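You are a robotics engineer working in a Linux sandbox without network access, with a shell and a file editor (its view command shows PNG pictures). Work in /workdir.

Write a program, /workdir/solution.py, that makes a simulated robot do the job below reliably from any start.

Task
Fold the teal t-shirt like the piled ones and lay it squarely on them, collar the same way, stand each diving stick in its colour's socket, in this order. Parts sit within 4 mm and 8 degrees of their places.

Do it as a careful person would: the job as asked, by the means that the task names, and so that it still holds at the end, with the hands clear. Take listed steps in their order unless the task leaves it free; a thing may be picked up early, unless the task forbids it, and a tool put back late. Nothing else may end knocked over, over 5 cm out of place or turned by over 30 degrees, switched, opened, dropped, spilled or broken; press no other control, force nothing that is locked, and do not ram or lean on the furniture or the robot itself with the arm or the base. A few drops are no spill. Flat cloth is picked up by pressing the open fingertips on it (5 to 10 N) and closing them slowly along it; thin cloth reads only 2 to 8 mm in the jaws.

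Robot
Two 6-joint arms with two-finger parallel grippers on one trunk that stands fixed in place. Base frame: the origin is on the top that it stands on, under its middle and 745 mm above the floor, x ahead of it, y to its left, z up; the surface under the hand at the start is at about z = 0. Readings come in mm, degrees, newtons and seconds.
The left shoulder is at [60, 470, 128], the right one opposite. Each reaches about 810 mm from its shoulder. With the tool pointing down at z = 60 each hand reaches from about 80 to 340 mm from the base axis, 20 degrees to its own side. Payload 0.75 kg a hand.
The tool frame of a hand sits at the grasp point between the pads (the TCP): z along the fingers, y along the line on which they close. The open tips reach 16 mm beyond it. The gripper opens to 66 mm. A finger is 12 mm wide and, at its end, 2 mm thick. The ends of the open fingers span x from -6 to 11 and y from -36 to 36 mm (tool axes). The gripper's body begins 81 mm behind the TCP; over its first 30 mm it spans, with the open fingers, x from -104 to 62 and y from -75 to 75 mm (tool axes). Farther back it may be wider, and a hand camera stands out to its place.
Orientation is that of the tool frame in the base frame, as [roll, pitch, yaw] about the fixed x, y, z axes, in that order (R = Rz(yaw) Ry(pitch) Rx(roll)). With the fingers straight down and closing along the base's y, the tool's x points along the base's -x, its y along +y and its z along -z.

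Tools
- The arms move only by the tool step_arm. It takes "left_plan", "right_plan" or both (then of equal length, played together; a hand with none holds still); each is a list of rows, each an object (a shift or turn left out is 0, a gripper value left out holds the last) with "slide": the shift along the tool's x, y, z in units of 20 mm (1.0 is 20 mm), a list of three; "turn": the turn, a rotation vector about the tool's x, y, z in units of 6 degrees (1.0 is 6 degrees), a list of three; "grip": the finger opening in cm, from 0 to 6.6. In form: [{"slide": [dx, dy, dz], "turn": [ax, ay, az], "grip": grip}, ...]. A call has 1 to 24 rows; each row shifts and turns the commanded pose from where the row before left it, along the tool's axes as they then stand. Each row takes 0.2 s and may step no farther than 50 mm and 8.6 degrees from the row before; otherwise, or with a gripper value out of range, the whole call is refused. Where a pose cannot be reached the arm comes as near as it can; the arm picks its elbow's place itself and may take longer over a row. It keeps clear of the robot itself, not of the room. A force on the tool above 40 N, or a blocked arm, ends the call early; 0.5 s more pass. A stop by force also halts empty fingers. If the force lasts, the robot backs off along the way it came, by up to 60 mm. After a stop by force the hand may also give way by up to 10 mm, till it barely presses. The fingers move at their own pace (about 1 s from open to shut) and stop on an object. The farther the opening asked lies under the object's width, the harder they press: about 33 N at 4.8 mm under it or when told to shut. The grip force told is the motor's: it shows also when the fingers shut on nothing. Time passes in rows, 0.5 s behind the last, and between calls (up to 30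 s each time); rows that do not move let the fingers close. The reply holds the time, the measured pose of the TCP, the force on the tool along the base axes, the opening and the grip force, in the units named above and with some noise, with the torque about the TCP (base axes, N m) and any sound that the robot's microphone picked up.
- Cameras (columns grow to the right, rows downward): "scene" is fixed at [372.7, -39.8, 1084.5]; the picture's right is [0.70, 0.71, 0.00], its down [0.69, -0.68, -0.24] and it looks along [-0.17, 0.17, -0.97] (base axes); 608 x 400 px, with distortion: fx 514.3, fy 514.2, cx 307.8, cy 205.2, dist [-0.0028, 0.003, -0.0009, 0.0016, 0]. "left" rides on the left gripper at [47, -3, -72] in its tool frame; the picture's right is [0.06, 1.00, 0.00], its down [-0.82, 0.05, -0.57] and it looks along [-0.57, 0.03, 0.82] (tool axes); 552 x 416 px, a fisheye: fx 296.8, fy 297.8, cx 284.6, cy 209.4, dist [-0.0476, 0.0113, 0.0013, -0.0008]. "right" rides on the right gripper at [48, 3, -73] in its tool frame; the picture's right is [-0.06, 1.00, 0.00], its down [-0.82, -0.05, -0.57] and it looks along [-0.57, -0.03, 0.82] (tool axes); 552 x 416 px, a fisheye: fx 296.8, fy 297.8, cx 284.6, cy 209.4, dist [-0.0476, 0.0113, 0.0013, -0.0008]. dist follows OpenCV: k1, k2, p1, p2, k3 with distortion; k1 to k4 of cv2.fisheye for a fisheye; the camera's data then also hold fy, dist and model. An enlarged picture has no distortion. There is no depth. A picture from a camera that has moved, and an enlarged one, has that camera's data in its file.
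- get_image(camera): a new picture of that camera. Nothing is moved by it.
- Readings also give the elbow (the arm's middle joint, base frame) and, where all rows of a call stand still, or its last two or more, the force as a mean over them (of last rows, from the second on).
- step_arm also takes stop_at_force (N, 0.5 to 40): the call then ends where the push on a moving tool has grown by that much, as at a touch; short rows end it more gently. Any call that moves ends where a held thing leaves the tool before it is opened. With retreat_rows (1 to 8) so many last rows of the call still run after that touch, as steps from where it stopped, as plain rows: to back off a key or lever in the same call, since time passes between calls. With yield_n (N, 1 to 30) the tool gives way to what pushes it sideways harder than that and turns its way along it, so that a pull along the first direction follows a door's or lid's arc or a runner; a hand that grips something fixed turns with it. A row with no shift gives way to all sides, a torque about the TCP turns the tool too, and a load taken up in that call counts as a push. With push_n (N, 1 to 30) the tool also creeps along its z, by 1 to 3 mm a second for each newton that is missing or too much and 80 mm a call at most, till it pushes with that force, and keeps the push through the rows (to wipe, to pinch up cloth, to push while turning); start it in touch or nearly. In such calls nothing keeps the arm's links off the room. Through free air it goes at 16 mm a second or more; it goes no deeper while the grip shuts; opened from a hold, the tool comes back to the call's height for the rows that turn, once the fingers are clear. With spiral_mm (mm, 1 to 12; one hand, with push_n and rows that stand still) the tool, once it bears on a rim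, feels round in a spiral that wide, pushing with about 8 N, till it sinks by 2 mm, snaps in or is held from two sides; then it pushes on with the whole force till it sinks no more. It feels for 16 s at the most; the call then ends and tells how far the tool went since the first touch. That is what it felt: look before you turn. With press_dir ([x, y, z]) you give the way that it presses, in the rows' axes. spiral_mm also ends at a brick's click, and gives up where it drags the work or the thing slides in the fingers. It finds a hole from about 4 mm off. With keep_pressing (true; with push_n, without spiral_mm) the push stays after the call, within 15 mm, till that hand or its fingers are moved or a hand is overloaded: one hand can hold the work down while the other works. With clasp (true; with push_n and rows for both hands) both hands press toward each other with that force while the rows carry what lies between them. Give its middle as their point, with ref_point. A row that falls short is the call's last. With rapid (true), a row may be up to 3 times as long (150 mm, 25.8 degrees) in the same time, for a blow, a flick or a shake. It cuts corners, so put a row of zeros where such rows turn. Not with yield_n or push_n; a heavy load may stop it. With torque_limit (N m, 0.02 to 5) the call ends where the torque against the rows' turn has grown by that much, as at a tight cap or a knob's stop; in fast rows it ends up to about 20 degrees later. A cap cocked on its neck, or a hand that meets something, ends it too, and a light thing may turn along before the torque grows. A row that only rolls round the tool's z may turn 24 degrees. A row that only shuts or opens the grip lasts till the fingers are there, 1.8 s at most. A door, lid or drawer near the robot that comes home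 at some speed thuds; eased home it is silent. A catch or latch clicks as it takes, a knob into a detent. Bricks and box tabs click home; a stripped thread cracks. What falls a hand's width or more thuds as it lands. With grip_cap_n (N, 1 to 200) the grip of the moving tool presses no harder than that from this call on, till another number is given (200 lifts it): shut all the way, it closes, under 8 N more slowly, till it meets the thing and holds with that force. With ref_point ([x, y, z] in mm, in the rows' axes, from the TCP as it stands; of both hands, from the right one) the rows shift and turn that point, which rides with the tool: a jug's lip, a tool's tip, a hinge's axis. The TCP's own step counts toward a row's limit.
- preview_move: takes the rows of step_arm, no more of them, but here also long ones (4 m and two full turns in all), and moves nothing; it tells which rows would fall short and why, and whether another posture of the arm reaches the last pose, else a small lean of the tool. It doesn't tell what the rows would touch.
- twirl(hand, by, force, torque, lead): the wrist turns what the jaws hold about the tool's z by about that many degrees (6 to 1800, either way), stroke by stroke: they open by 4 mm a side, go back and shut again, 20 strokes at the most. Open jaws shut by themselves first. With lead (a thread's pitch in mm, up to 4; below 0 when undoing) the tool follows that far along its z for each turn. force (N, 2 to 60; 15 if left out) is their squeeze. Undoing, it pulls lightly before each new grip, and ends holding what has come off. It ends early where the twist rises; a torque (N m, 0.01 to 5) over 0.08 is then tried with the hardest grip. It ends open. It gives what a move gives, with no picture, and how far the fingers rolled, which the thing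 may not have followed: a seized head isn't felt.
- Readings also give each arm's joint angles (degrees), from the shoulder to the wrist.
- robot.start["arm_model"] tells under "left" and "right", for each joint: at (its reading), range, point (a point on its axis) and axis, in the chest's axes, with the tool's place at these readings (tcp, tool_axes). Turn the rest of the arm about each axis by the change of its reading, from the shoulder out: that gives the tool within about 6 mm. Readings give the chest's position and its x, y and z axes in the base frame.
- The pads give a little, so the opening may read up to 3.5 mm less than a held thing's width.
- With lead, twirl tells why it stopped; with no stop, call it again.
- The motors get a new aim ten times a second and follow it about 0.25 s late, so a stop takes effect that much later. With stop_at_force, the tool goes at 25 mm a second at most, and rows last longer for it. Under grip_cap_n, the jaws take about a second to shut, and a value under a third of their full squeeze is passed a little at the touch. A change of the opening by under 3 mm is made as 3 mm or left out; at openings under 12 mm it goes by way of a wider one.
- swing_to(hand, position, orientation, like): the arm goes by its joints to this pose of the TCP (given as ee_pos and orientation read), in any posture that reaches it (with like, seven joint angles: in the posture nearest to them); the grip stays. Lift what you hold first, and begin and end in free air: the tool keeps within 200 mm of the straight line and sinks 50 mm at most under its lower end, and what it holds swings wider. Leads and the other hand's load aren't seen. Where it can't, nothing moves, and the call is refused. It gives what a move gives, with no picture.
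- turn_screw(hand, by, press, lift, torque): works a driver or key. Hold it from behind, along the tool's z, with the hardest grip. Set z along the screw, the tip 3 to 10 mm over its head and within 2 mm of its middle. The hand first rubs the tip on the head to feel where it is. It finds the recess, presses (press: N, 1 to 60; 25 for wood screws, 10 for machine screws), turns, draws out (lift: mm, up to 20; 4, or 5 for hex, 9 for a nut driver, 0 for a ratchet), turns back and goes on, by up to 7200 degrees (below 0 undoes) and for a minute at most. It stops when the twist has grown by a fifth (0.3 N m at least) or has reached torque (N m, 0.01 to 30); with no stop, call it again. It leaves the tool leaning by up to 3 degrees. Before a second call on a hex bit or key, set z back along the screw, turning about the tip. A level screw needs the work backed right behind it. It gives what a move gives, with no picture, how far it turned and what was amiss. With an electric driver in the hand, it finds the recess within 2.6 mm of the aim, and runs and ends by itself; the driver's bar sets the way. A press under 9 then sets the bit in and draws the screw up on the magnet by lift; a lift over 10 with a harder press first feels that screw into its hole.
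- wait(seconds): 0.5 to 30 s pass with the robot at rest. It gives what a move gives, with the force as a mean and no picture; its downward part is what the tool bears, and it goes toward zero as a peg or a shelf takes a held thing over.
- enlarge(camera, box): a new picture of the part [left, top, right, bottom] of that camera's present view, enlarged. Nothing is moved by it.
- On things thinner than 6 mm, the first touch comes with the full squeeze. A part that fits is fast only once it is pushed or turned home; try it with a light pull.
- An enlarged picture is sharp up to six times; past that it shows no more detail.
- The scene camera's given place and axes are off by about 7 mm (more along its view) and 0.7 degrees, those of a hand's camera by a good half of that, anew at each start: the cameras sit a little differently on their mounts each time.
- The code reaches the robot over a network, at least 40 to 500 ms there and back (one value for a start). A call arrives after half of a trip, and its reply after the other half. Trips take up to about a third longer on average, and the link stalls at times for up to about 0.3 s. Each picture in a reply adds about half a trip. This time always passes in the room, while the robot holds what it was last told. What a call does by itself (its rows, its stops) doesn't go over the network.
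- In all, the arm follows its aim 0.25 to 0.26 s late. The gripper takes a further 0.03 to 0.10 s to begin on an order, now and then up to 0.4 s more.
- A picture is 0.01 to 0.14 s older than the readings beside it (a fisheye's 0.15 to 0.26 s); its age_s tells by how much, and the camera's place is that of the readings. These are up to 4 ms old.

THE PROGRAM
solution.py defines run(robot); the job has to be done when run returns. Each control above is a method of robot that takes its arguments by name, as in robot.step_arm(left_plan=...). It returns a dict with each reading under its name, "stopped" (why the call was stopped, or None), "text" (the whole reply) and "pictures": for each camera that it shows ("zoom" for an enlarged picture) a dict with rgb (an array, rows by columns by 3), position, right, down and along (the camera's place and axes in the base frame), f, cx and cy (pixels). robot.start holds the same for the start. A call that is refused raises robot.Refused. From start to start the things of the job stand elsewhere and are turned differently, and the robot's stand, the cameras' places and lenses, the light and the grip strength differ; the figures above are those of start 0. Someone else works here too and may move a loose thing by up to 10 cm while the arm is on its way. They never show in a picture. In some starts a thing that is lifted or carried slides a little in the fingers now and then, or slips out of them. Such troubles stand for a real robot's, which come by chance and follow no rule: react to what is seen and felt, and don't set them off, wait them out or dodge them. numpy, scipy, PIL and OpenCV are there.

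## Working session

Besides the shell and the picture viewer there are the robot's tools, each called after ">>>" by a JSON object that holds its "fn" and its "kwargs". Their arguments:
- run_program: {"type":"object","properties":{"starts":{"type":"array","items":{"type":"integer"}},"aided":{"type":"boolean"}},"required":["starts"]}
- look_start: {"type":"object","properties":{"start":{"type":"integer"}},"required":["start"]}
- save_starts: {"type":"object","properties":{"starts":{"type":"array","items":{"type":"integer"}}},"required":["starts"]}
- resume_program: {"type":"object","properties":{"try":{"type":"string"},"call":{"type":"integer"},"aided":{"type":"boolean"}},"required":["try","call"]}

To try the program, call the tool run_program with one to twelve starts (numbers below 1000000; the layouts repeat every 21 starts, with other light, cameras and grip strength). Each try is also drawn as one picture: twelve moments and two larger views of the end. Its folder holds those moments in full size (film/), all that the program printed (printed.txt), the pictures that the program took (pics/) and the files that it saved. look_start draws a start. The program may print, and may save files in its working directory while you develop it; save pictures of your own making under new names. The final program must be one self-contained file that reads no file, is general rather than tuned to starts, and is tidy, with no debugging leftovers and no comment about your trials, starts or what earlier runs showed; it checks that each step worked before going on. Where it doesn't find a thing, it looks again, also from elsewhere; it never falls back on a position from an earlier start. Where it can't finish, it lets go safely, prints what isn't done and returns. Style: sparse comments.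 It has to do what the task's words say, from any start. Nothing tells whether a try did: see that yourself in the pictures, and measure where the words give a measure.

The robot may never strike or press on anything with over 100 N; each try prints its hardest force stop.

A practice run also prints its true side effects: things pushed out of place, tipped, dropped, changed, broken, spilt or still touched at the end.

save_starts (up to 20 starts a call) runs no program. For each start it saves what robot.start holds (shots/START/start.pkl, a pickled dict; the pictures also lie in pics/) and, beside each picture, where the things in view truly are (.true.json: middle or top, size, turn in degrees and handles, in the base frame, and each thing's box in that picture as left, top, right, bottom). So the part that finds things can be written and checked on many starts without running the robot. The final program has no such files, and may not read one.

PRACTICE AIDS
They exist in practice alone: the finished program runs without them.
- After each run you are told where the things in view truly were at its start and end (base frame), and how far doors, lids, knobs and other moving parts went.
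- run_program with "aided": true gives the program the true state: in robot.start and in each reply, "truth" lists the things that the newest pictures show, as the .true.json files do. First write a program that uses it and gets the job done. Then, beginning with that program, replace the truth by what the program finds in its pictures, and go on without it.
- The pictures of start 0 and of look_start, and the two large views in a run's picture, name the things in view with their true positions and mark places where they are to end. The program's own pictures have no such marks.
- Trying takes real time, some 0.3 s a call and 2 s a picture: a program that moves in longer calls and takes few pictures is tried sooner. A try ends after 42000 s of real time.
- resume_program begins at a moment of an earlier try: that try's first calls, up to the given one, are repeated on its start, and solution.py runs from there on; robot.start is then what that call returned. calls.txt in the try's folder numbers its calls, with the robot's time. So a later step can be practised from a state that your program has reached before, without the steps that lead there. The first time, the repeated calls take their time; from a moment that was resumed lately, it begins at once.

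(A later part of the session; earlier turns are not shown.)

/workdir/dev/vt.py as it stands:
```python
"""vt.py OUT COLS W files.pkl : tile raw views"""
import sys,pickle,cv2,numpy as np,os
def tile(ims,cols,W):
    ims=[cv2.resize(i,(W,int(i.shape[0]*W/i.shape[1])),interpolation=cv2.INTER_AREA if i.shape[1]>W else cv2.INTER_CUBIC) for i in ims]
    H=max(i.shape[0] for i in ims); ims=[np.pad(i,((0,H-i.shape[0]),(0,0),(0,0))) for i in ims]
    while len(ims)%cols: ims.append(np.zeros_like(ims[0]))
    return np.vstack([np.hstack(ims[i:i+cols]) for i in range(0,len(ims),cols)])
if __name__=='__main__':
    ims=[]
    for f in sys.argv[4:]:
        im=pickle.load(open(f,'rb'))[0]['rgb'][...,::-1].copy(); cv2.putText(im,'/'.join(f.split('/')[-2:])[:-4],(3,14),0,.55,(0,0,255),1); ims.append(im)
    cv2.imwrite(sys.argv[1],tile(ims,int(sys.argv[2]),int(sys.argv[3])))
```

```bash
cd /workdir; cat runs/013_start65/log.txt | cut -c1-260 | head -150
```

```text
[0 t=0.0 r=0] {'shift': 0, 'opening': 32, 'reclose': False, 'drape': 'long', 'order': 'hem'}
[33 t=54.9 r=191] calibrated {'left': 57, 'right': 56} [1.7, -0.4, 0.8, -3.4, -1.0, 1.2, 1.5, -0.4, 0.7, -0.4, 0.4, 0.2] [1.0, 0.1, 0.3, -3.1, -0.0, 1.3, 0.1, -1.4, 2.5, 0.0, 0.0, 0.1] res 0.4
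[33 t=54.9 r=191]   mark errors [[-1, -3, 1], [-2, 0, 3], [-2, -2, 1], [-2, -2, 1], [-1, -1, 3], [-2, -1, 5], [0, -5, 0], [-2, -5, 0], [-1, -4, 0], [-2, -6, 0], [-1, -4, 0], [-2, -6, 0]]
[38 t=76.4 r=239] survey left 2 area 37940 cut 0
[38 t=76.4 r=239] pile [226.7, -55.9] -14.6 213.9 181.0 {'name': 'folded white t-shirt', 'centre': [228.0, -49.0, 31.0], 'size': [189.0, 229.0, 21.0], 'yaw': 76.0, 'tilt': 0, 'foot_top_z': [21.0, 42.0]}
[40 t=78.3 r=245] survey left 1 area 37960 cut 0
[40 t=78.3 r=245] pile [226.7, -55.8] -15.4 213.6 180.9 {'name': 'folded white t-shirt', 'centre': [228.0, -49.0, 31.0], 'size': [189.0, 229.0, 21.0], 'yaw': 76.0, 'tilt': 0, 'foot_top_z': [21.0, 42.0]}
[45 t=85.7 r=267] survey right 2 area 33552 cut 0
[45 t=85.7 r=267]    TRUE [[322, -392, 1], [364, -444, 1], [392, -476, 5], [264, -334, 1]] [359.0, -510.0, 1.0] {'top_z': 73.0, 'lies_open': 0.24}
[45 t=85.7 r=268] lane [170.0, -350.0] 21.0 edge 564.0 [-4, -20, -1, 47, 8, 3, 38, -23, 14, 36, 127, 56]
[45 t=85.7 r=268] bed [430.0, -130.0] 80.0 [55, 84, 80, 75, 84, 35, 43, 40]
[45 t=85.7 r=268] slant [200.0, -455.0] 55.0 [55, 56, 79, 51, 143, 99, 54, 117, 68, 32, 51]
[45 t=85.7 r=268] DRAW OUT [396.1, -527.2] -67.3 [np.float64(0.0), np.float64(0.0)] [np.float64(-0.107), np.float64(-0.162)]
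[47 t=91.2 r=284]   hover right edge off -2.0 shift [-3.0, 4.0]
[48 t=92.8 r=297]    want right [383.0, -502.0, 2.0] at [383.7, -501.8, 1.7]
[49 t=95.5 r=407] shut r:[384, -503, 1] F[1, -1, 12] w3.7 g11.9 
[50 t=99.9 r=587] carried r:[378, -535, 487] F[4, 1, 5] w3.4 g24.2 
[51 t=103.9 r=771] carried r:[441, -132, 15] F[-8, -9, 1] w3.4 g24.5 
[57 t=111.1 r=889] survey right 2 area 56724 cut 0
[57 t=111.1 r=889]    TRUE [[352, -546, 13], [388, -465, 3], [405, -252, 1], [445, -315, 1]] [473.0, -141.0, 2.0] {'top_z': 44.0, 'lies_open': 0.38}
[57 t=111.1 r=889] DIAGONAL [464.4, -106.7] [347.3, -548.8] 412.6
[57 t=111.1 r=890]   plan left cost 15.2 n 18 dips [44, 46, 46, 51, 56, 62, 62, 68, 68, 68, 68, 68, 68, 68, 68, 68, 62, 51]
[57 t=111.1 r=890]   plan right cost 9.4 n 18 dips [90, 90, 90, 90, 90, 90, 90, 90, 90, 80, 90, 80, 80, 80, 70, 70, 55, 55]
[59 t=115.3 r=901]   hover right edge off -2.8 shift [2.0, 2.0]
[61 t=118.9 r=913]   hover left edge off -10.7876 shift [-4.0, -2.0]
[62 t=120.6 r=929]    want left [450.0, -128.0, 8.5] at [451.2, -130.8, 11.7]
[63 t=123.8 r=1070] shut l:[445, -138, 11] F[-7, 6, 8] w4.8 g6.9 
[63 t=123.8 r=1070]    want right [354.0, -530.0, 2.0] at [353.6, -530.3, 1.0]
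[64 t=126.4 r=1200] shut r:[354, -529, 0] F[-3, 0, 12] w4.8 g7.4 
[65 t=131.3 r=1346] carried l:[225, 31, 316] F[6, -16, 10] w3.7 g4.8 r:[-17, -303, 329] F[2, -4, -8] w4.4 g6.4 
[66 t=134.3 r=1435] carried l:[399, -88, 80] F[-12, 16, -1] w3.7 g4.8 r:[177, -420, 79] F[0, 0, 6] w4.4 g5.6 
[66 t=134.3 r=1435]    goal [436.7, -117.0, 25.0] [200.0, -455.0, 25.0]
[76 t=148.1 r=1592] survey right 3 area 88148 cut 0
[76 t=148.1 r=1592]    TRUE [[217, -479, 8], [62, -232, 2], [299, 18, 48], [186, -140, 31]] [429.0, -111.0, 2.0] {'top_z': 55.0, 'lies_open': 0.58}
[76 t=148.1 r=1592] hem [[54.0, -233.0], [212.0, -481.0]] true [[62.0, -232.0], [217.0, -479.0]] depths [10.0, -2.0]
[76 t=148.1 r=1592] collar (array([425.62135096, -80.90866343]), 57.99908541920436, np.float64(402.39360771170556), np.float64(43.360087126641886)) 2.0 square 32.5 area 88148.0
[76 t=148.1 r=1592] HEM [54.0, -233.2] [212.1, -481.2] 294.2 half 133.1
[76 t=148.1 r=1593]   plan left cost 81.1 n 27 dips [56, 56, 56, 56, 51, 50, 44, 38, 30, 20, 5, 5, -10, -10, -8, 5, 15, 19, 28, 38, 44, 50, 56, 62, 62, 62, 62]
[76 t=148.1 r=1593]   plan right cost 36.9 n 27 dips [55, 55, 70, 80, 90, 90, 90, 90, 70, 68, 49, 46, 28, 28, 24, 28, 28, 46, 49, 68, 80, 80, 80, 80, 80, 80, 80]
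[78 t=154.8 r=1612]   hover right edge off -2.8 shift [-2.0, 2.0]
[80 t=159.0 r=1623]   hover left edge off 8.7876 shift [-6.0, 3.0]
[81 t=160.7 r=1634]    want left [62.0, -230.0, 7.0] at [63.1, -228.6, 10.6]
[82 t=163.2 r=1710] shut l:[70, -237, 11] F[3, -11, 10] w2.4 g20.8 
[82 t=163.2 r=1710]    want right [207.0, -456.0, 7.2] at [207.3, -456.9, 6.8]
[83 t=165.8 r=1790] shut r:[207, -454, 3] F[3, -1, 9] w3.4 g16.0 
[85 t=173.8 r=2005] carried l:[588, -56, 417] F[-10, 7, 2] w2.4 g20.0 r:[683, -287, 425] F[-9, -2, -4] w2.7 g14.7 
[86 t=179.5 r=2134] carried l:[145, -221, 22] F[-3, 19, 2] w2.4 g20.6 r:[245, -466, 19] F[7, 2, 0] w2.7 g14.9 
[86 t=179.5 r=2134]    goal [141.0, -218.6, 22.0] [236.4, -467.1, 22.0]
[98 t=198.3 r=2268] survey right 4 area 134328 cut 0
[98 t=198.3 r=2268]    TRUE [[230, -487, 19], [133, -215, 6], [452, -91, 15], [575, -445, 5]] [567.0, -187.0, 1.0] {'top_z': 38.0, 'lies_open': 0.91}
[98 t=198.3 r=2268] hem [[130.0, -227.0], [230.0, -495.0]] true [[133.0, -215.0], [230.0, -487.0]] depths [-2.0, 6.0]
[98 t=198.3 r=2268] collar (array([ 565.59919981, -182.77666574]), 3.6343909556786116, np.float64(424.80789094707853), np.float64(24.79916022068312)) 1.3 square 20.4 area 134328.0
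[98 t=198.3 r=2268]   body [168.2, -283.5] 14.2 reach 33.4
[98 t=198.3 r=2268] HEM [130.0, -226.7] [229.9, -495.3] 286.6 half 129.3
[98 t=198.3 r=2268]   plan left cost 86.5 n 26 dips [56, 56, 56, 56, 50, 44, 38, 30, 20, 5, 5, -10, -9, -9, 4, 15, 19, 30, 38, 44, 50, 56, 62, 62, 62, 62]
[98 t=198.3 r=2269]   plan right cost 34.3 n 26 dips [90, 90, 90, 90, 90, 90, 90, 70, 68, 49, 46, 28, 28, 24, 28, 28, 46, 49, 68, 80, 80, 80, 80, 80, 80, 80]
[100 t=204.6 r=2287]   hover right edge off -4.0 shift [-1.0, 4.0]
[102 t=208.6 r=2299]   hover left edge off 6.3938 shift [-4.0, -2.0]
[103 t=210.3 r=2310]    want left [140.0, -229.0, 7.0] at [137.7, -232.3, 12.0]
[104 t=213.1 r=2382] shut l:[147, -234, 11] F[1, 5, 9] w2.7 g24.4 
[104 t=213.1 r=2382]    want right [237.0, -478.0, 2.0] at [237.4, -477.5, 3.9]
[105 t=215.8 r=2461] shut r:[241, -477, 1] F[-2, 0, 14] w3.1 g24.2 
[107 t=223.3 r=2630] carried l:[593, -54, 414] F[-11, 12, -4] w2.4 g23.8 r:[686, -291, 416] F[-17, -3, -11] w3.1 g24.3 
[108 t=229.0 r=2756] carried l:[148, -224, 13] F[2, -17, -1] w2.4 g24.2 r:[243, -462, 19] F[7, 2, 0] w3.1 g24.2 
[108 t=229.0 r=2756]    goal [142.3, -222.1, 22.0] [235.0, -463.5, 22.0]
[120 t=248.3 r=2894] survey right 4 area 136008 cut 0
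[120 t=248.3 r=2894]    TRUE [[218, -486, 13], [131, -200, 7], [467, -99, 12], [562, -464, 8]] [573.0, -206.0, -1.0] {'top_z': 22.0, 'lies_open': 0.91}
[120 t=248.3 r=2894] hem [[128.0, -207.0], [218.0, -491.0]] true [[131.0, -200.0], [218.0, -486.0]] depths [-3.0, 4.0]
[120 t=248.3 r=2894] collar (array([ 570.39752185, -195.77045669]), -1.426679825074146, np.float64(425.87599181649324), np.float64(21.139493172504313)) 2.1 square 17.6 area 136008.0
[120 t=248.3 r=2894]   body [166.4, -266.0] 9.9 reach 22.2
[120 t=248.3 r=2894] AIDED BODY
[120 t=248.3 r=2894] FOLD 1 at -7.7 139.8 line 79.8 free 44.0
[120 t=248.3 r=2894]   plan right cost 0.1 n 5 dips [90, 90, 90, 90, 90]
[122 t=251.5 r=2902]   hover right edge off 2.0 shift [0.0, -2.0]
[123 t=253.2 r=2911]    want right [142.0, -214.0, 2.0] at [141.5, -214.8, 2.0]
[124 t=255.8 r=2976] shut r:[143, -215, 1] F[-2, -7, 8] w3.4 g14.3 
[125 t=257.6 r=3019] carried r:[175, -310, 25] F[6, 7, -1] w3.4 g14.8 
[125 t=257.6 r=3019]    goal [177.1, -309.9, 24.0]
[127 t=260.6 r=3065] FOLD -1 at -17.5 -139.3 line -80.2 free 43.1
[127 t=260.6 r=3065]   plan right cost 0.5 n 5 dips [80, 80, 80, 80, 80]
[129 t=262.5 r=3071]   hover right edge off -4.0 shift [-3.0, 4.0]
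[130 t=264.2 r=3078]    want right [224.0, -474.0, 3.6] at [229.3, -474.7, 6.2]
[131 t=266.8 r=3141] shut r:[225, -473, 1] F[0, 3, 8] w2.7 g24.0 
[132 t=268.8 r=3187] carried r:[193, -386, 30] F[1, -1, 5] w2.7 g24.8 
[132 t=268.8 r=3187]    goal [192.5, -381.8, 24.0]
[139 t=276.8 r=3274] survey right 2 area 112960 cut 0
[139 t=276.8 r=3274]    TRUE [[178, -386, 29], [171, -319, 11], [456, -112, 13], [519, -479, 8]] [565.0, -223.0, 2.0] {'top_z': 34.0, 'lies_open': 0.75}
[139 t=276.8 r=3274]   follow [392.2, -2.4] -14.5 2.0
[139 t=276.8 r=3274]   sides [(75, -91), (91, -111), (105, -132), (118, -146), (131, -219), (155, -246), (172, -213), (168, -158), (89, -86)] s -39.6 400.5
[139 t=276.8 r=3274] FOLD 1 at 333.2 166.5 line 88.0 free 62.5
[139 t=276.8 r=3274]   plan right cost 0.1 n 5 dips [90, 90, 90, 90, 90]
[141 t=279.6 r=3281]   hover right edge off -5.6 shift [1.0, -4.0]
[142 t=281.6 r=3295]    want right [439.0, -84.0, 2.0] at [442.2, -79.8, 4.2]
[143 t=284.2 r=3372] shut r:[445, -87, 2] F[11, 9, 10] w4.4 g14.2 
[144 t=286.4 r=3430] carried r:[477, -211, 15] F[14, 8, -2] w3.4 g24.4 
[144 t=286.4 r=3430]    goal [485.6, -212.8, 24.0]
[147 t=290.6 r=3502] FOLD -1 at 260.1 -230.0 line -88.0 free 126.0
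[147 t=290.6 r=3502]   plan right cost 0.3 n 8 dips [90, 90, 90, 90, 90, 90, 90, 90]
[149 t=293.0 r=3510]   hover right edge off 2.0 shift [0.0, 2.0]
[150 t=294.9 r=3517]    want right [503.0, -476.0, 2.0] at [501.9, -473.7, 6.7]
[151 t=297.5 r=3578] shut r:[505, -470, 0] F[-3, 2, 10] w4.1 g5.3 
[152 t=300.9 r=3660] carried r:[414, -231, 25] F[1, 0, 4] w4.1 g4.3 
[152 t=300.9 r=3660]    goal [412.5, -225.6, 24.0]
[158 t=307.9 r=3734] survey right 2 area 77144 cut 0
[158 t=307.9 r=3734]    TRUE [[184, -373, 27], [188, -335, 18], [489, -206, 6], [422, -239, 33]] [564.0, -225.0, 2.0] {'top_z': 40.0, 'lies_open': 0.52}
[158 t=307.9 r=3734]   follow [407.2, -5.2] -14.8 2.2
[158 t=307.9 r=3734]   sides [(79, -88), (84, -96), (90, -102), (96, -102), (98, -97), (93, -94), (95, -92), (93, -89), (87, -86)] s -16.9 416.1
[158 t=307.9 r=3734] HALF 4.5 65.4 -2.0 to 360.5
[158 t=307.9 r=3735]   plan left cost 84.8 n 12 dips [30, 35, 38, 38, 30, 30, 30, 30, 30, 30, 30, 30]
[158 t=307.9 r=3735]   plan right cost 5.5 n 12 dips [55, 70, 80, 80, 80, 80, 80, 80, 80, 80, 80, 80]
[160 t=312.4 r=3749]   hover right edge off -2.0 shift [0.0, 2.0]
[162 t=316.7 r=3762]   hover left edge off 2.0 shift [-3.0, -1.0]
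[163 t=318.4 r=3773]    want left [162.0, -294.0, 9.8] at [158.0, -295.1, 15.1]
[164 t=321.5 r=3868] shut l:[168, -297, 15] F[1, -1, 7] w3.7 g7.7 
[164 t=321.5 r=3868]    want right [204.0, -416.0, 7.2] at [207.3, -417.7, 7.5]
[165 t=322.9 r=3917] shut r:[205, -416, 6] F[3, -2, 5] w37.7 g0.1 
[166 t=324.1 r=3961] shut again r:[205, -416, 6] F[2, 0, -2] w4.1 g8.8 
[167 t=328.1 r=4101] carried l:[487, -173, 24] F[-13, 14, 6] w3.7 g7.6 r:[534, -296, 35] F[-13, -4, 0] w3.7 g9.0 
[167 t=328.1 r=4101]    goal [496.9, -171.9, 33.5] [541.0, -295.0, 33.5]
[173 t=338.6 r=4238] survey right 1 area 39768 cut 0
[173 t=338.6 r=4238]    TRUE [[545, -233, 6], [495, -183, 9], [488, -208, 5], [429, -240, 22]] [564.0, -225.0, 2.0] {'top_z': 43.0, 'lies_open': 0.27}
[173 t=338.6 r=4238]   follow [409.0, 0.6] -13.5 2.2
[173 t=338.6 r=4238]   sides [(95, -103), (98, -105), (99, -101), (97, -95), (93, -85)] s 198.0 417.0
[176 t=344.1 r=4252] survey left 1 area 37912 cut 0
[176 t=344.1 r=4252] pile [226.8, -55.5] -14.7 214.1 181.4 {'name': 'folded white t-shirt', 'centre': [228.0, -49.0, 31.0], 'size': [189.0, 229.0, 21.0], 'yaw': 76.0, 'tilt': 0, 'foot_top_z': [21.0, 42.0]}
[177 t=346.9 r=4258] TRANSFER 220.6 82.7 -5.4
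[177 t=346.9 r=4259]   plan left cost 87.8 n 22 dips [44, 44, 44, 38, 30, 20, 19, 30, 38, 50, 56, 62, 70, 70, 70, 70, 70, 70, 70, 70, 70, 70]
[177 t=346.9 r=4259]   plan right cost 9.1 n 22 dips [70, 70, 70, 70, 70, 70, 62, 70, 70, 70, 70, 70, 70, 70, 70, 70, 70, 70, 70, 70, 70, 70]
[179 t=352.8 r=4275]   hover right edge off -4.0 shift [1.0, 8.0]
[181 t=356.7 r=4286]   hover left edge off 2.8 shift [-3.0, -2.0]
[182 t=358.3 r=4300]    want left [359.0, -209.0, 14.5] at [358.5, -210.3, 19.1]
[183 t=360.9 r=4398] shut l:[360, -213, 16] F[7, -12, 10] w7.1 g8.3 
[183 t=360.9 r=4398]    want right [415.0, -356.0, 11.1] at [418.6, -355.7, 13.4]
[184 t=363.5 r=4503] shut r:[417, -355, 6] F[4, 0, 11] w7.5 g19.3 
[186 t=371.2 r=4750] carried l:[143, 45, 275] F[4, -14, 5] w6.8 g7.0 r:[100, -113, 282] F[0, -1, 2] w6.8 g17.7 
[187 t=374.0 r=4849] carried l:[322, -3, 79] F[-8, 10, -1] w6.8 g6.8 r:[277, -163, 68] F[-5, -4, 3] w6.8 g17.6 
[187 t=374.0 r=4849]    goal [324.8, -1.4, 72.0] [282.7, -161.3, 72.0]
[193 t=384.2 r=5014] survey left 1 area 39856 cut 0
[193 t=384.2 r=5014] RESULT [149.5, -3.6] -5.0 200.1 201.4 s 36.1 260.2 w -119.6 108.3 collar [47.9, -2.4]
[193 t=384.2 r=5014]    TRUE {'name': 'teal t-shirt', 'centre': [265.0, -59.0, 58.0], 'corners': [[144.0, -134.0, 48.0], [311.0, -180.0, 70.0], [376.0, -9.0, 72.0], [199.0, 66.0, 49.0]], 'top_z': 90.0, 'own_corners': [[147.0, -116.0, 50.0], [220.0, 26.0, 52.0]
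[197 t=392.3 r=5036] plan pink [10, 15, 12, 17, 14, 13, 11]
[200 t=398.6 r=5053] over l:[405, 243, 14] F[8, -2, -6] w35.7 g0.1 
[201 t=400.8 r=5059] touch l:[407, 242, 6] F[-5, 6, 15] w37.1 g3.3 
[202 t=402.2 r=5064] shut l:[406, 241, 6] F[-5, 4, 14] w17.7 g23.7 
[203 t=404.0 r=5069] lifted l:[402, 241, 140] F[2, -1, -7] w17.7 g23.7 
[205 t=409.6 r=5089] high l:[275, 201, 238] F[0, 1, 3] w17.7 g24.2 
[206 t=409.6 r=5091]   in hand [0.3, -1.2, 1.2] 0.3 [True, True]
[206 t=409.6 r=5091]   mouth [-0.1, -0.9] 0.635693
[211 t=414.4 r=5108]   low off [0.3, 0.9, 5.8] TRUE [2.0, -1.0] 8.0 tilt 1 cam [0.9, 0.3]
[212 t=417.3 r=5117]   pressed 34.1 [4.4, -0.1, 12.2] 17.7
```

```bash
cd /workdir; cat dev/sv.py; ls runs/013_start65 | tr '\n' ' ' | cut -c1-1500; ls runs/013_start65/film; for k in 64 65 69 72 73 77 79 81 82 80 66 75; do echo "== $k $(head -1 runs/013_start$k/log.txt | cut -d']' -f2)"; grep -E "DRAW OUT|DIAGONAL|\] HEM|AIDED|FETCH|HALF|TRANSFER|RESULT|UPSET|TROUBLE|STOP" runs/013_start$k/log.txt | cut -c1-175; done
```

```text
"""sv.py OUT COLS W files(sNNN.pkl) : tile surveys with truth"""
import sys,pickle; sys.path.insert(0,'/workdir/dev')
from sol import *
from vt import tile
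def read(f):
    d=pickle.load(open(f,'rb')); rgb=d[0]
    if rgb.shape[0]<DESK.shape[0]: rgb=np.pad(rgb,((DESK.shape[0]-rgb.shape[0],0),(0,0),(0,0)))
    return (rgb,)+tuple(d[1:])
def blob(f):
    rgb,o,t,z=read(f)[:4]; b=Blob(o,rgb.astype(np.float32),np.ones(DESK.shape,bool)); b.truth=t; return b
def draw(f,marks=(),R=290,lines=()):
    rgb,o,t,z=read(f)[:4]; S=2
    im=cv2.resize(np.clip(rgb[...,::-1]*1.35,0,255).astype(np.uint8),None,fx=S,fy=S,interpolation=cv2.INTER_CUBIC)
    if t:
        for q,col in zip(t['own_corners']+[t['neck']],[(255,0,0),(255,255,255),(0,255,0),(0,255,255),(0,0,255)]): cv2.circle(im,tuple(map(int,DESK.pixels(q)*S)),6,col,2)
    px=lambda q:(((vec(q)[...,:2]-DESK.low)/DESK.step)[...,::-1]*S).round().astype(np.int32)
    for q in marks: cv2.drawMarker(im,tuple(map(int,px(q))),(255,0,255),0,14,2)
    for l in lines: cv2.polylines(im,[px(l)],False,(0,255,255),1)
    c=DESK.pixels((o.max(0)+o.min(0))/2)*S; im=np.pad(im,((R,R),(R,R),(0,0)))[c[1]:c[1]+2*R,c[0]:c[0]+2*R].copy()
    cv2.putText(im,f.split('start')[-1][:-4]+' '+str(o.mean(0).round().astype(int)),(5,25),0,.9,(0,0,255),2); return im
if __name__=='__main__':
    cv2.imwrite(sys.argv[1],tile([draw(f) for f in sys.argv[4:]],int(sys.argv[2]),int(sys.argv[3])))
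calls.txt film film.png log.txt pics printed.txt s038.pkl s040.pkl s045.pkl s057.pkl s076.pkl s098.pkl s120.pkl s139.pkl s158.pkl s173.pkl s176.pkl s193.pkl solution.py v003.pkl v005.pkl v007.pkl v009.pkl v011.pkl v013.pkl v015.pkl v017.pkl v021.pkl v023.pkl v025.pkl v027.pkl v029.pkl v031.pkl v033.pkl v036.pkl v038.pkl v040.pkl v043.pkl v045.pkl v047.pkl v055.pkl v057.pkl v059.pkl v061.pkl v072.pkl v074.pkl v076.pkl v078.pkl v080.pkl v092.pkl v094.pkl v096.pkl v098.pkl v100.pkl v102.pkl v114.pkl v116.pkl v118.pkl v120.pkl v122.pkl v129.pkl v137.pkl v139.pkl v141.pkl v149.pkl v156.pkl v158.pkl v160.pkl v162.pkl v173.pkl v176.pkl v179.pkl v181.pkl v193.pkl v197.pkl v206.pkl v211.pkl v218.pkl v224.pkl v231.pkl v238.pkl v245.pkl v254.pkl v257.pkl v264.pkl v272.pkl v277.pkl v284.pkl v290.pkl v297.pkl v304.pkl v312.pkl v315.pkl v322.pkl v329.pkl v334.pkl v340.pkl v347.pkl v354.pkl v361.pkl v368.pkl v378.pkl v383.pkl v389.pkl 
00_0s.png
01_25s.png
02_53s.png
03_106s.png
04_134s.png
05_174s.png
06_216s.png
07_270s.png
08_335s.png
09_468s.png
10_580s.png
11_702s.png
== 64  {'shift': 1, 'opening': 32, 'reclose': True, 'drape': 'plain', 'order': 'hem'}
[43 t=84.0 r=258] DRAW OUT [373.6, -351.1] -42.8 [np.float64(0.0), np.float64(0.0)] [np.float64(-0.094), np.float64(-0.173)]
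[55 t=109.5 r=893] DIAGONAL [384.1, -151.4] [326.1, -577.2] 386.3
[76 t=149.1 r=1611] HEM [64.7, -189.4] [230.1, -434.0] 295.2 half 133.6
[89 t=181.0 r=2248] STOP l:[239, -71, 80] F[-6, 14, -8] w3.1 g6.8 stopped in row 3 (left hand): the arm was blocked; the commanded pose is now the measured one
[100 t=195.4 r=2333] HEM [167.9, -67.2] [137.3, -337.9] 272.4 half 127.0
[124 t=230.7 r=2426] UPSET the fingers did not take the cloth
[133 t=241.9 r=2458] HEM [170.5, -65.5] [136.3, -339.0] 275.6 half 127.0
[157 t=278.8 r=2553] UPSET the fingers did not take the cloth
[159 t=282.0 r=2560] STOP r:[181, -300, 174] F[4, 5, 4] w66.0 g0.1 stopped in row 4 (right hand): the force on the tool passed its limit at 41 N (the readings are from after t
[161 t=284.2 r=2568] STOP r:[270, -228, 225] F[3, 5, 5] w66.0 g0.4 stopped in row 5 (left hand): the force on the tool passed its limit at 61 N (the readings are from after th
[164 t=286.5 r=2577] HEM [168.1, -66.6] [136.5, -339.5] 274.7 half 127.0
[188 t=322.1 r=2670] UPSET the fingers did not take the cloth
[190 t=325.5 r=2679] STOP r:[190, -272, 222] F[4, 7, 6] w66.0 g0.1 stopped in row 6 (right hand): the force on the tool passed its limit at 43 N (the readings are from after t
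[192 t=328.3 r=2687] STOP r:[383, -159, 285] F[14, 12, 12] w66.0 g0.1 stopped in row 7 (left hand): the arm was blocked (hand on the other arm); the commanded pose is now the 
[197 t=333.6 r=2705] HEM [168.1, -68.8] [137.8, -339.7] 272.6 half 127.0
[221 t=371.2 r=2803] UPSET the fingers did not take the cloth
[230 t=382.3 r=2835] TROUBLE the t-shirt is not folded onto the pile
[296 t=449.1 r=3026] STOP l:[498, 170, 171] F[2, -1, 1] w36.0 g0.0 stopped in row 9 (left hand): the arm was blocked; the commanded pose is now the measured one
[392 t=539.9 r=3298] STOP l:[495, 166, 180] F[6, -3, 4] w36.0 g0.0 stopped in row 9 (left hand): the arm was blocked; the commanded pose is now the measured one
[488 t=632.6 r=3578] STOP l:[491, 164, 183] F[6, -2, 4] w36.0 g0.0 stopped in row 9 (left hand): the arm was blocked; the commanded pose is now the measured one
[627 t=764.9 r=3981] TROUBLE not standing in their sockets: the pink, red, blue, yellow, purple, green stick
== 65  {'shift': 0, 'opening': 32, 'reclose': False, 'drape': 'long', 'order': 'hem'}
[45 t=85.7 r=268] DRAW OUT [396.1, -527.2] -67.3 [np.float64(0.0), np.float64(0.0)] [np.float64(-0.107), np.float64(-0.162)]
[57 t=111.1 r=889] DIAGONAL [464.4, -106.7] [347.3, -548.8] 412.6
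[76 t=148.1 r=1592] HEM [54.0, -233.2] [212.1, -481.2] 294.2 half 133.1
[98 t=198.3 r=2268] HEM [130.0, -226.7] [229.9, -495.3] 286.6 half 129.3
[120 t=248.3 r=2894] AIDED BODY
[158 t=307.9 r=3734] HALF 4.5 65.4 -2.0 to 360.5
[177 t=346.9 r=4258] TRANSFER 220.6 82.7 -5.4
[193 t=384.2 r=5014] RESULT [149.5, -3.6] -5.0 200.1 201.4 s 36.1 260.2 w -119.6 108.3 collar [47.9, -2.4]
== 69  {'shift': 1, 'opening': 32, 'reclose': False, 'drape': 'sway', 'order': 'sleeve'}
[43 t=74.0 r=241] DRAW OUT [462.4, -389.4] -32.6 [np.float64(0.0), np.float64(0.0)] [np.float64(-0.134), np.float64(-0.138)]
[55 t=97.3 r=842] DIAGONAL [429.5, -114.2] [370.3, -549.4] 399.2
[74 t=130.6 r=1480] HEM [68.0, -188.0] [215.8, -452.0] 302.6 half 136.0
[99 t=178.0 r=2102] HEM [135.8, -138.9] [208.9, -440.1] 310.0 half 136.0
[174 t=299.4 r=3592] HALF 4.0 75.9 17.0 to 361.0
[204 t=346.8 r=4427] TRANSFER 237.6 80.2 9.7
[222 t=383.4 r=5085] RESULT [126.1, 16.5] -9.5 202.1 219.2 s 12.5 240.3 w -104.6 159.5 collar [14.8, 1.4]
[232 t=401.5 r=5130] STOP l:[405, 300, 142] F[-3, 0, 0] w0.0 g26.0 stopped in row 4 (left hand): the held thing left the tool; the commanded pose is now the measured one
== 72  {'shift': 0, 'opening': 40, 'reclose': True, 'drape': 'plain', 'order': 'hem'}
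[45 t=72.4 r=218] DRAW OUT [399.7, -422.1] -67.3 [np.float64(0.0), np.float64(0.0)] [np.float64(-0.115), np.float64(-0.163)]
[58 t=95.8 r=806] DIAGONAL [429.9, -124.0] [326.5, -543.5] 385.8
[76 t=128.1 r=1725] HEM [40.0, -229.2] [200.0, -469.3] 288.5 half 126.3
[100 t=172.4 r=2581] HEM [133.2, -179.2] [226.0, -461.3] 297.0 half 130.5
[121 t=211.1 r=3153] AIDED HEM
[176 t=283.9 r=4334] HALF 25.1 88.6 20.6 to 339.9
[195 t=317.4 r=4691] TRANSFER 207.5 83.5 5.7
[211 t=352.4 r=5404] RESULT [132.0, 12.9] -2.5 222.8 217.5 s 15.3 253.5 w -101.3 130.7 collar [14.7, 17.5]
== 73  {'shift': 1, 'opening': 26, 'reclose': True, 'drape': 'long', 'order': 'sleeve'}
[45 t=87.5 r=279] DRAW OUT [383.1, -515.6] -63.0 [np.float64(0.0), np.float64(0.0)] [np.float64(-0.099), np.float64(-0.184)]
[58 t=115.2 r=1053] DIAGONAL [489.3, -68.4] [351.3, -496.2] 412.5
[78 t=154.4 r=1746] HEM [82.0, -214.7] [229.9, -463.2] 289.2 half 133.6
[100 t=205.6 r=2472] HEM [114.6, -202.3] [221.7, -475.9] 293.9 half 135.9
[124 t=259.0 r=3190] AIDED BODY
[163 t=330.9 r=4256] HALF -5.0 86.0 6.7 to 370.0
[187 t=371.9 r=4511] UPSET the fingers did not take the cloth
[187 t=371.9 r=4511] TROUBLE dev time
== 77  {'shift': 0, 'opening': 32, 'reclose': False, 'drape': 'sway', 'order': 'hem'}
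[45 t=73.7 r=214] DRAW OUT [470.6, -435.2] -49.7 [np.float64(0.0), np.float64(0.0)] [np.float64(-0.098), np.float64(-0.182)]
[57 t=96.8 r=742] DIAGONAL [401.9, -120.7] [348.6, -552.9] 396.3
[76 t=130.3 r=1417] HEM [58.7, -188.9] [220.9, -443.7] 302.0 half 136.0
[102 t=174.3 r=2286] UPSET the shirt slipped out of the fingers
[109 t=184.7 r=2341] DRAW OUT [318.3, -103.2] 143.7 [np.float64(0.0), np.float64(0.0)] [np.float64(-0.197), np.float64(-0.229)]
[122 t=210.7 r=2904] DIAGONAL [389.9, -123.9] [303.0, -479.3] 335.1
[139 t=241.8 r=3573] DRAW OUT [282.9, -78.4] 88.6 [np.float64(0.0), np.float64(0.0)] [np.float64(-0.108), np.float64(-0.156)]
[151 t=263.5 r=4012] DIAGONAL [399.6, -116.9] [403.4, -580.5] 415.0
[170 t=297.2 r=4487] DRAW OUT [505.3, -86.4] 23.8 [np.float64(0.0), np.float64(0.19753086419753085)] [np.float64(0.06), np.float64(-0.067)]
[184 t=321.3 r=4876] DIAGONAL [380.0, -90.0] [228.3, -532.0] 415.0
[201 t=351.9 r=5261] TROUBLE dev time
== 79  {'shift': 1, 'opening': 40, 'reclose': False, 'drape': 'plain', 'order': 'sleeve'}
[45 t=79.4 r=222] DRAW OUT [439.4, -503.9] -46.9 [np.float64(0.0), np.float64(0.0)] [np.float64(-0.103), np.float64(-0.163)]
[59 t=105.2 r=763] DIAGONAL [443.5, -98.2] [360.4, -528.0] 398.5
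[78 t=141.3 r=1450] HEM [58.0, -214.3] [234.1, -446.0] 291.0 half 127.5
[101 t=185.2 r=2123] AIDED HEM
[155 t=278.1 r=3299] HALF 22.9 88.4 17.1 to 342.1
[185 t=334.6 r=4187] TRANSFER 232.2 76.5 -25.8
[201 t=370.9 r=4959] RESULT [137.9, -16.2] 5.5 203.8 172.9 s 22.7 246.7 w -124.3 82.5 collar [28.8, -32.0]
[420 t=711.7 r=6085] TROUBLE not standing in their sockets: the purple stick
== 81  {'shift': 0, 'opening': 26, 'reclose': True, 'drape': 'long', 'order': 'hem'}
[43 t=86.9 r=264] DRAW OUT [375.2, -346.1] -71.8 [np.float64(0.0), np.float64(0.0)] [np.float64(-0.093), np.float64(-0.169)]
[55 t=113.5 r=895] DIAGONAL [403.7, -114.1] [327.1, -543.0] 391.5
[74 t=151.5 r=1631] HEM [82.0, -190.0] [237.9, -434.0] 289.5 half 133.8
[151 t=286.4 r=3565] HALF -6.6 77.8 7.4 to 371.6
[169 t=325.9 r=4127] TRANSFER 230.1 83.0 27.7
[185 t=366.7 r=5033] RESULT [132.4, 11.2] -1.5 210.9 205.9 s 17.6 241.4 w -104.0 123.6 collar None
== 82  {'shift': 1, 'opening': 32, 'reclose': True, 'drape': 'sway', 'order': 'hem'}
[45 t=81.1 r=267] DRAW OUT [409.3, -402.0] -65.6 [np.float64(0.0), np.float64(0.0)] [np.float64(-0.097), np.float64(-0.172)]
[58 t=107.1 r=895] DIAGONAL [391.2, -144.3] [324.7, -586.7] 398.2
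[79 t=146.2 r=1855] HEM [18.0, -188.7] [159.9, -428.0] 278.2 half 127.0
[103 t=185.5 r=2837] UPSET the fingers did not take the cloth
[114 t=201.9 r=3228] HEM [16.7, -188.0] [158.2, -412.0] 265.0 half 127.0
[138 t=240.5 r=4207] UPSET the fingers did not take the cloth
[149 t=256.5 r=4597] HEM [16.0, -186.1] [157.7, -413.2] 267.7 half 127.0
[173 t=295.6 r=5391] UPSET the fingers did not take the cloth
[173 t=295.6 r=5391] TROUBLE dev time
== 80  {'shift': 0, 'opening': 32, 'reclose': False, 'drape': 'plain', 'order': 'sleeve'}
[48 t=97.9 r=300] DRAW OUT [396.8, -162.6] -46.9 [np.float64(0.0), np.float64(0.0)] [np.float64(-0.109), np.float64(-0.133)]
[60 t=125.6 r=911] DIAGONAL [390.0, -118.0] [270.5, -528.8] 394.1
[79 t=164.4 r=1791] AIDED HEM
[79 t=164.4 r=1791] HEM [66.9, -281.3] [165.9, -442.0] 188.7 half 127.0
[91 t=193.7 r=2507] STOP l:[327, -40, 303] F[-7, 10, -8] w0.0 g25.7 r:[324, -286, 328] F[1, -1, 0] w1.9 g32.8 stopped in row 18 (left hand): the held thing left the tool; the 
[98 t=211.5 r=2837] UPSET the shirt slipped out of the fingers
[105 t=222.4 r=2882] DRAW OUT [279.4, -47.8] 158.0 [np.float64(0.0), np.float64(0.0)] [np.float64(-0.053), np.float64(-0.111)]
[118 t=252.3 r=3376] DIAGONAL [395.5, -101.5] [333.5, -543.2] 411.9
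[137 t=292.4 r=4138] DRAW OUT [454.3, -72.5] 33.5 [np.float64(0.0), np.float64(0.36)] [np.float64(-0.001), np.float64(-0.037)]
[149 t=317.6 r=4565] DIAGONAL [387.8, -119.4] [397.1, -599.6] 415.0
[166 t=356.2 r=5084] DRAW OUT [465.6, -70.8] 34.3 [np.float64(0.0), np.float64(0.36)] [np.float64(0.061), np.float64(0.017)]
[178 t=381.3 r=5358] DIAGONAL [385.6, -117.3] [406.1, -596.0] 415.0
[197 t=422.2 r=5948] TROUBLE dev time
== 66  {'shift': 1, 'opening': 32, 'reclose': False, 'drape': 'long', 'order': 'hem'}
[45 t=87.0 r=266] DRAW OUT [392.5, -463.0] -61.6 [np.float64(0.0), np.float64(0.0)] [np.float64(-0.109), np.float64(-0.178)]
[57 t=113.2 r=851] DIAGONAL [388.2, -148.1] [282.7, -563.6] 385.5
[76 t=150.6 r=1495] HEM [46.7, -214.5] [237.1, -436.3] 292.3 half 132.1
[149 t=280.4 r=3220] HALF 22.7 75.6 22.7 to 342.3
[168 t=317.7 r=3650] TRANSFER 227.0 96.1 5.0
[184 t=353.5 r=4515] RESULT [140.2, 7.7] -8.5 199.2 205.4 s 33.2 251.1 w -111.6 116.2 collar None
== 75  {'shift': 0, 'opening': 32, 'reclose': True, 'drape': 'sway', 'order': 'hem'}
[45 t=76.5 r=246] DRAW OUT [339.1, -473.3] -71.2 [np.float64(0.0), np.float64(0.0)] [np.float64(-0.086), np.float64(-0.196)]
[58 t=103.0 r=925] DIAGONAL [435.0, -96.3] [333.7, -541.2] 415.0
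[79 t=140.1 r=1689] HEM [36.7, -220.0] [216.1, -455.2] 295.9 half 133.9
[102 t=187.7 r=2435] HEM [121.1, -184.7] [205.3, -462.4] 290.3 half 131.1
[126 t=235.0 r=2984] AIDED BODY
[142 t=260.8 r=3049] UPSET the fingers did not take the cloth
[168 t=299.8 r=3156] UPSET the fingers did not take the cloth
[194 t=335.3 r=3254] UPSET the fingers did not take the cloth
[204 t=346.7 r=3289] HEM [124.3, -181.0] [222.1, -466.0] 301.3 half 136.0
[241 t=414.8 r=3917] UPSET the fingers did not take the cloth
[251 t=429.0 r=3962] TROUBLE the t-shirt is not folded onto the pile
```

```bash
cd /workdir; f=""; for k in 64 65 69 72 73 77 79 81 82 80 66 75; do n=$(grep -E "\] HEM" runs/013_start$k/log.txt | head -1 | sed 's/^\[\([0-9]*\).*/\1/'); f="$f runs/013_start$k/s$(printf %03d $n).pkl"; done; python dev/sv.py /tmp/a.png 4 1600 $f; f=""; for k in 64 65 69 72 73 77 79 81 82 80 66 75; do n=$(grep -A200 -E "\] HEM" runs/013_start$k/log.txt | grep "survey right" | head -1 | sed 's/^\[\([0-9]*\).*/\1/'); f="$f runs/013_start$k/s$(printf %03d $n).pkl"; done; python dev/sv.py /tmp/b.png 4 1600 $f; cat dev/vt.py
```

```text
"""vt.py OUT COLS W files.pkl : tile raw views"""
import sys,pickle,cv2,numpy as np,os
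def tile(ims,cols,W):
    ims=[cv2.resize(i,(W,int(i.shape[0]*W/i.shape[1])),interpolation=cv2.INTER_AREA if i.shape[1]>W else cv2.INTER_CUBIC) for i in ims]
    H=max(i.shape[0] for i in ims); ims=[np.pad(i,((0,H-i.shape[0]),(0,0),(0,0))) for i in ims]
    while len(ims)%cols: ims.append(np.zeros_like(ims[0]))
    return np.vstack([np.hstack(ims[i:i+cols]) for i in range(0,len(ims),cols)])
if __name__=='__main__':
    ims=[]
    for f in sys.argv[4:]:
        im=pickle.load(open(f,'rb'))[0]['rgb'][...,::-1].copy(); cv2.putText(im,'/'.join(f.split('/')[-2:])[:-4],(3,14),0,.55,(0,0,255),1); ims.append(im)
    cv2.imwrite(sys.argv[1],tile(ims,int(sys.argv[2]),int(sys.argv[3])))
```

View /tmp/a.png

```text
read_image /tmp/a.png failed: ret.returncode=1, ret.stderr=b'convert: the picture is 6400x4800 pixels; each side may be at most 4096\n'
```

```bash
cd /workdir; python -c "
import cv2
for n in 'ab':
    im=cv2.imread(f'/tmp/{n}.png'); cv2.imwrite(f'/tmp/{n}.png',cv2.resize(im,(1600,1200),interpolation=cv2.INTER_AREA))"
```

```text
(no output)
```

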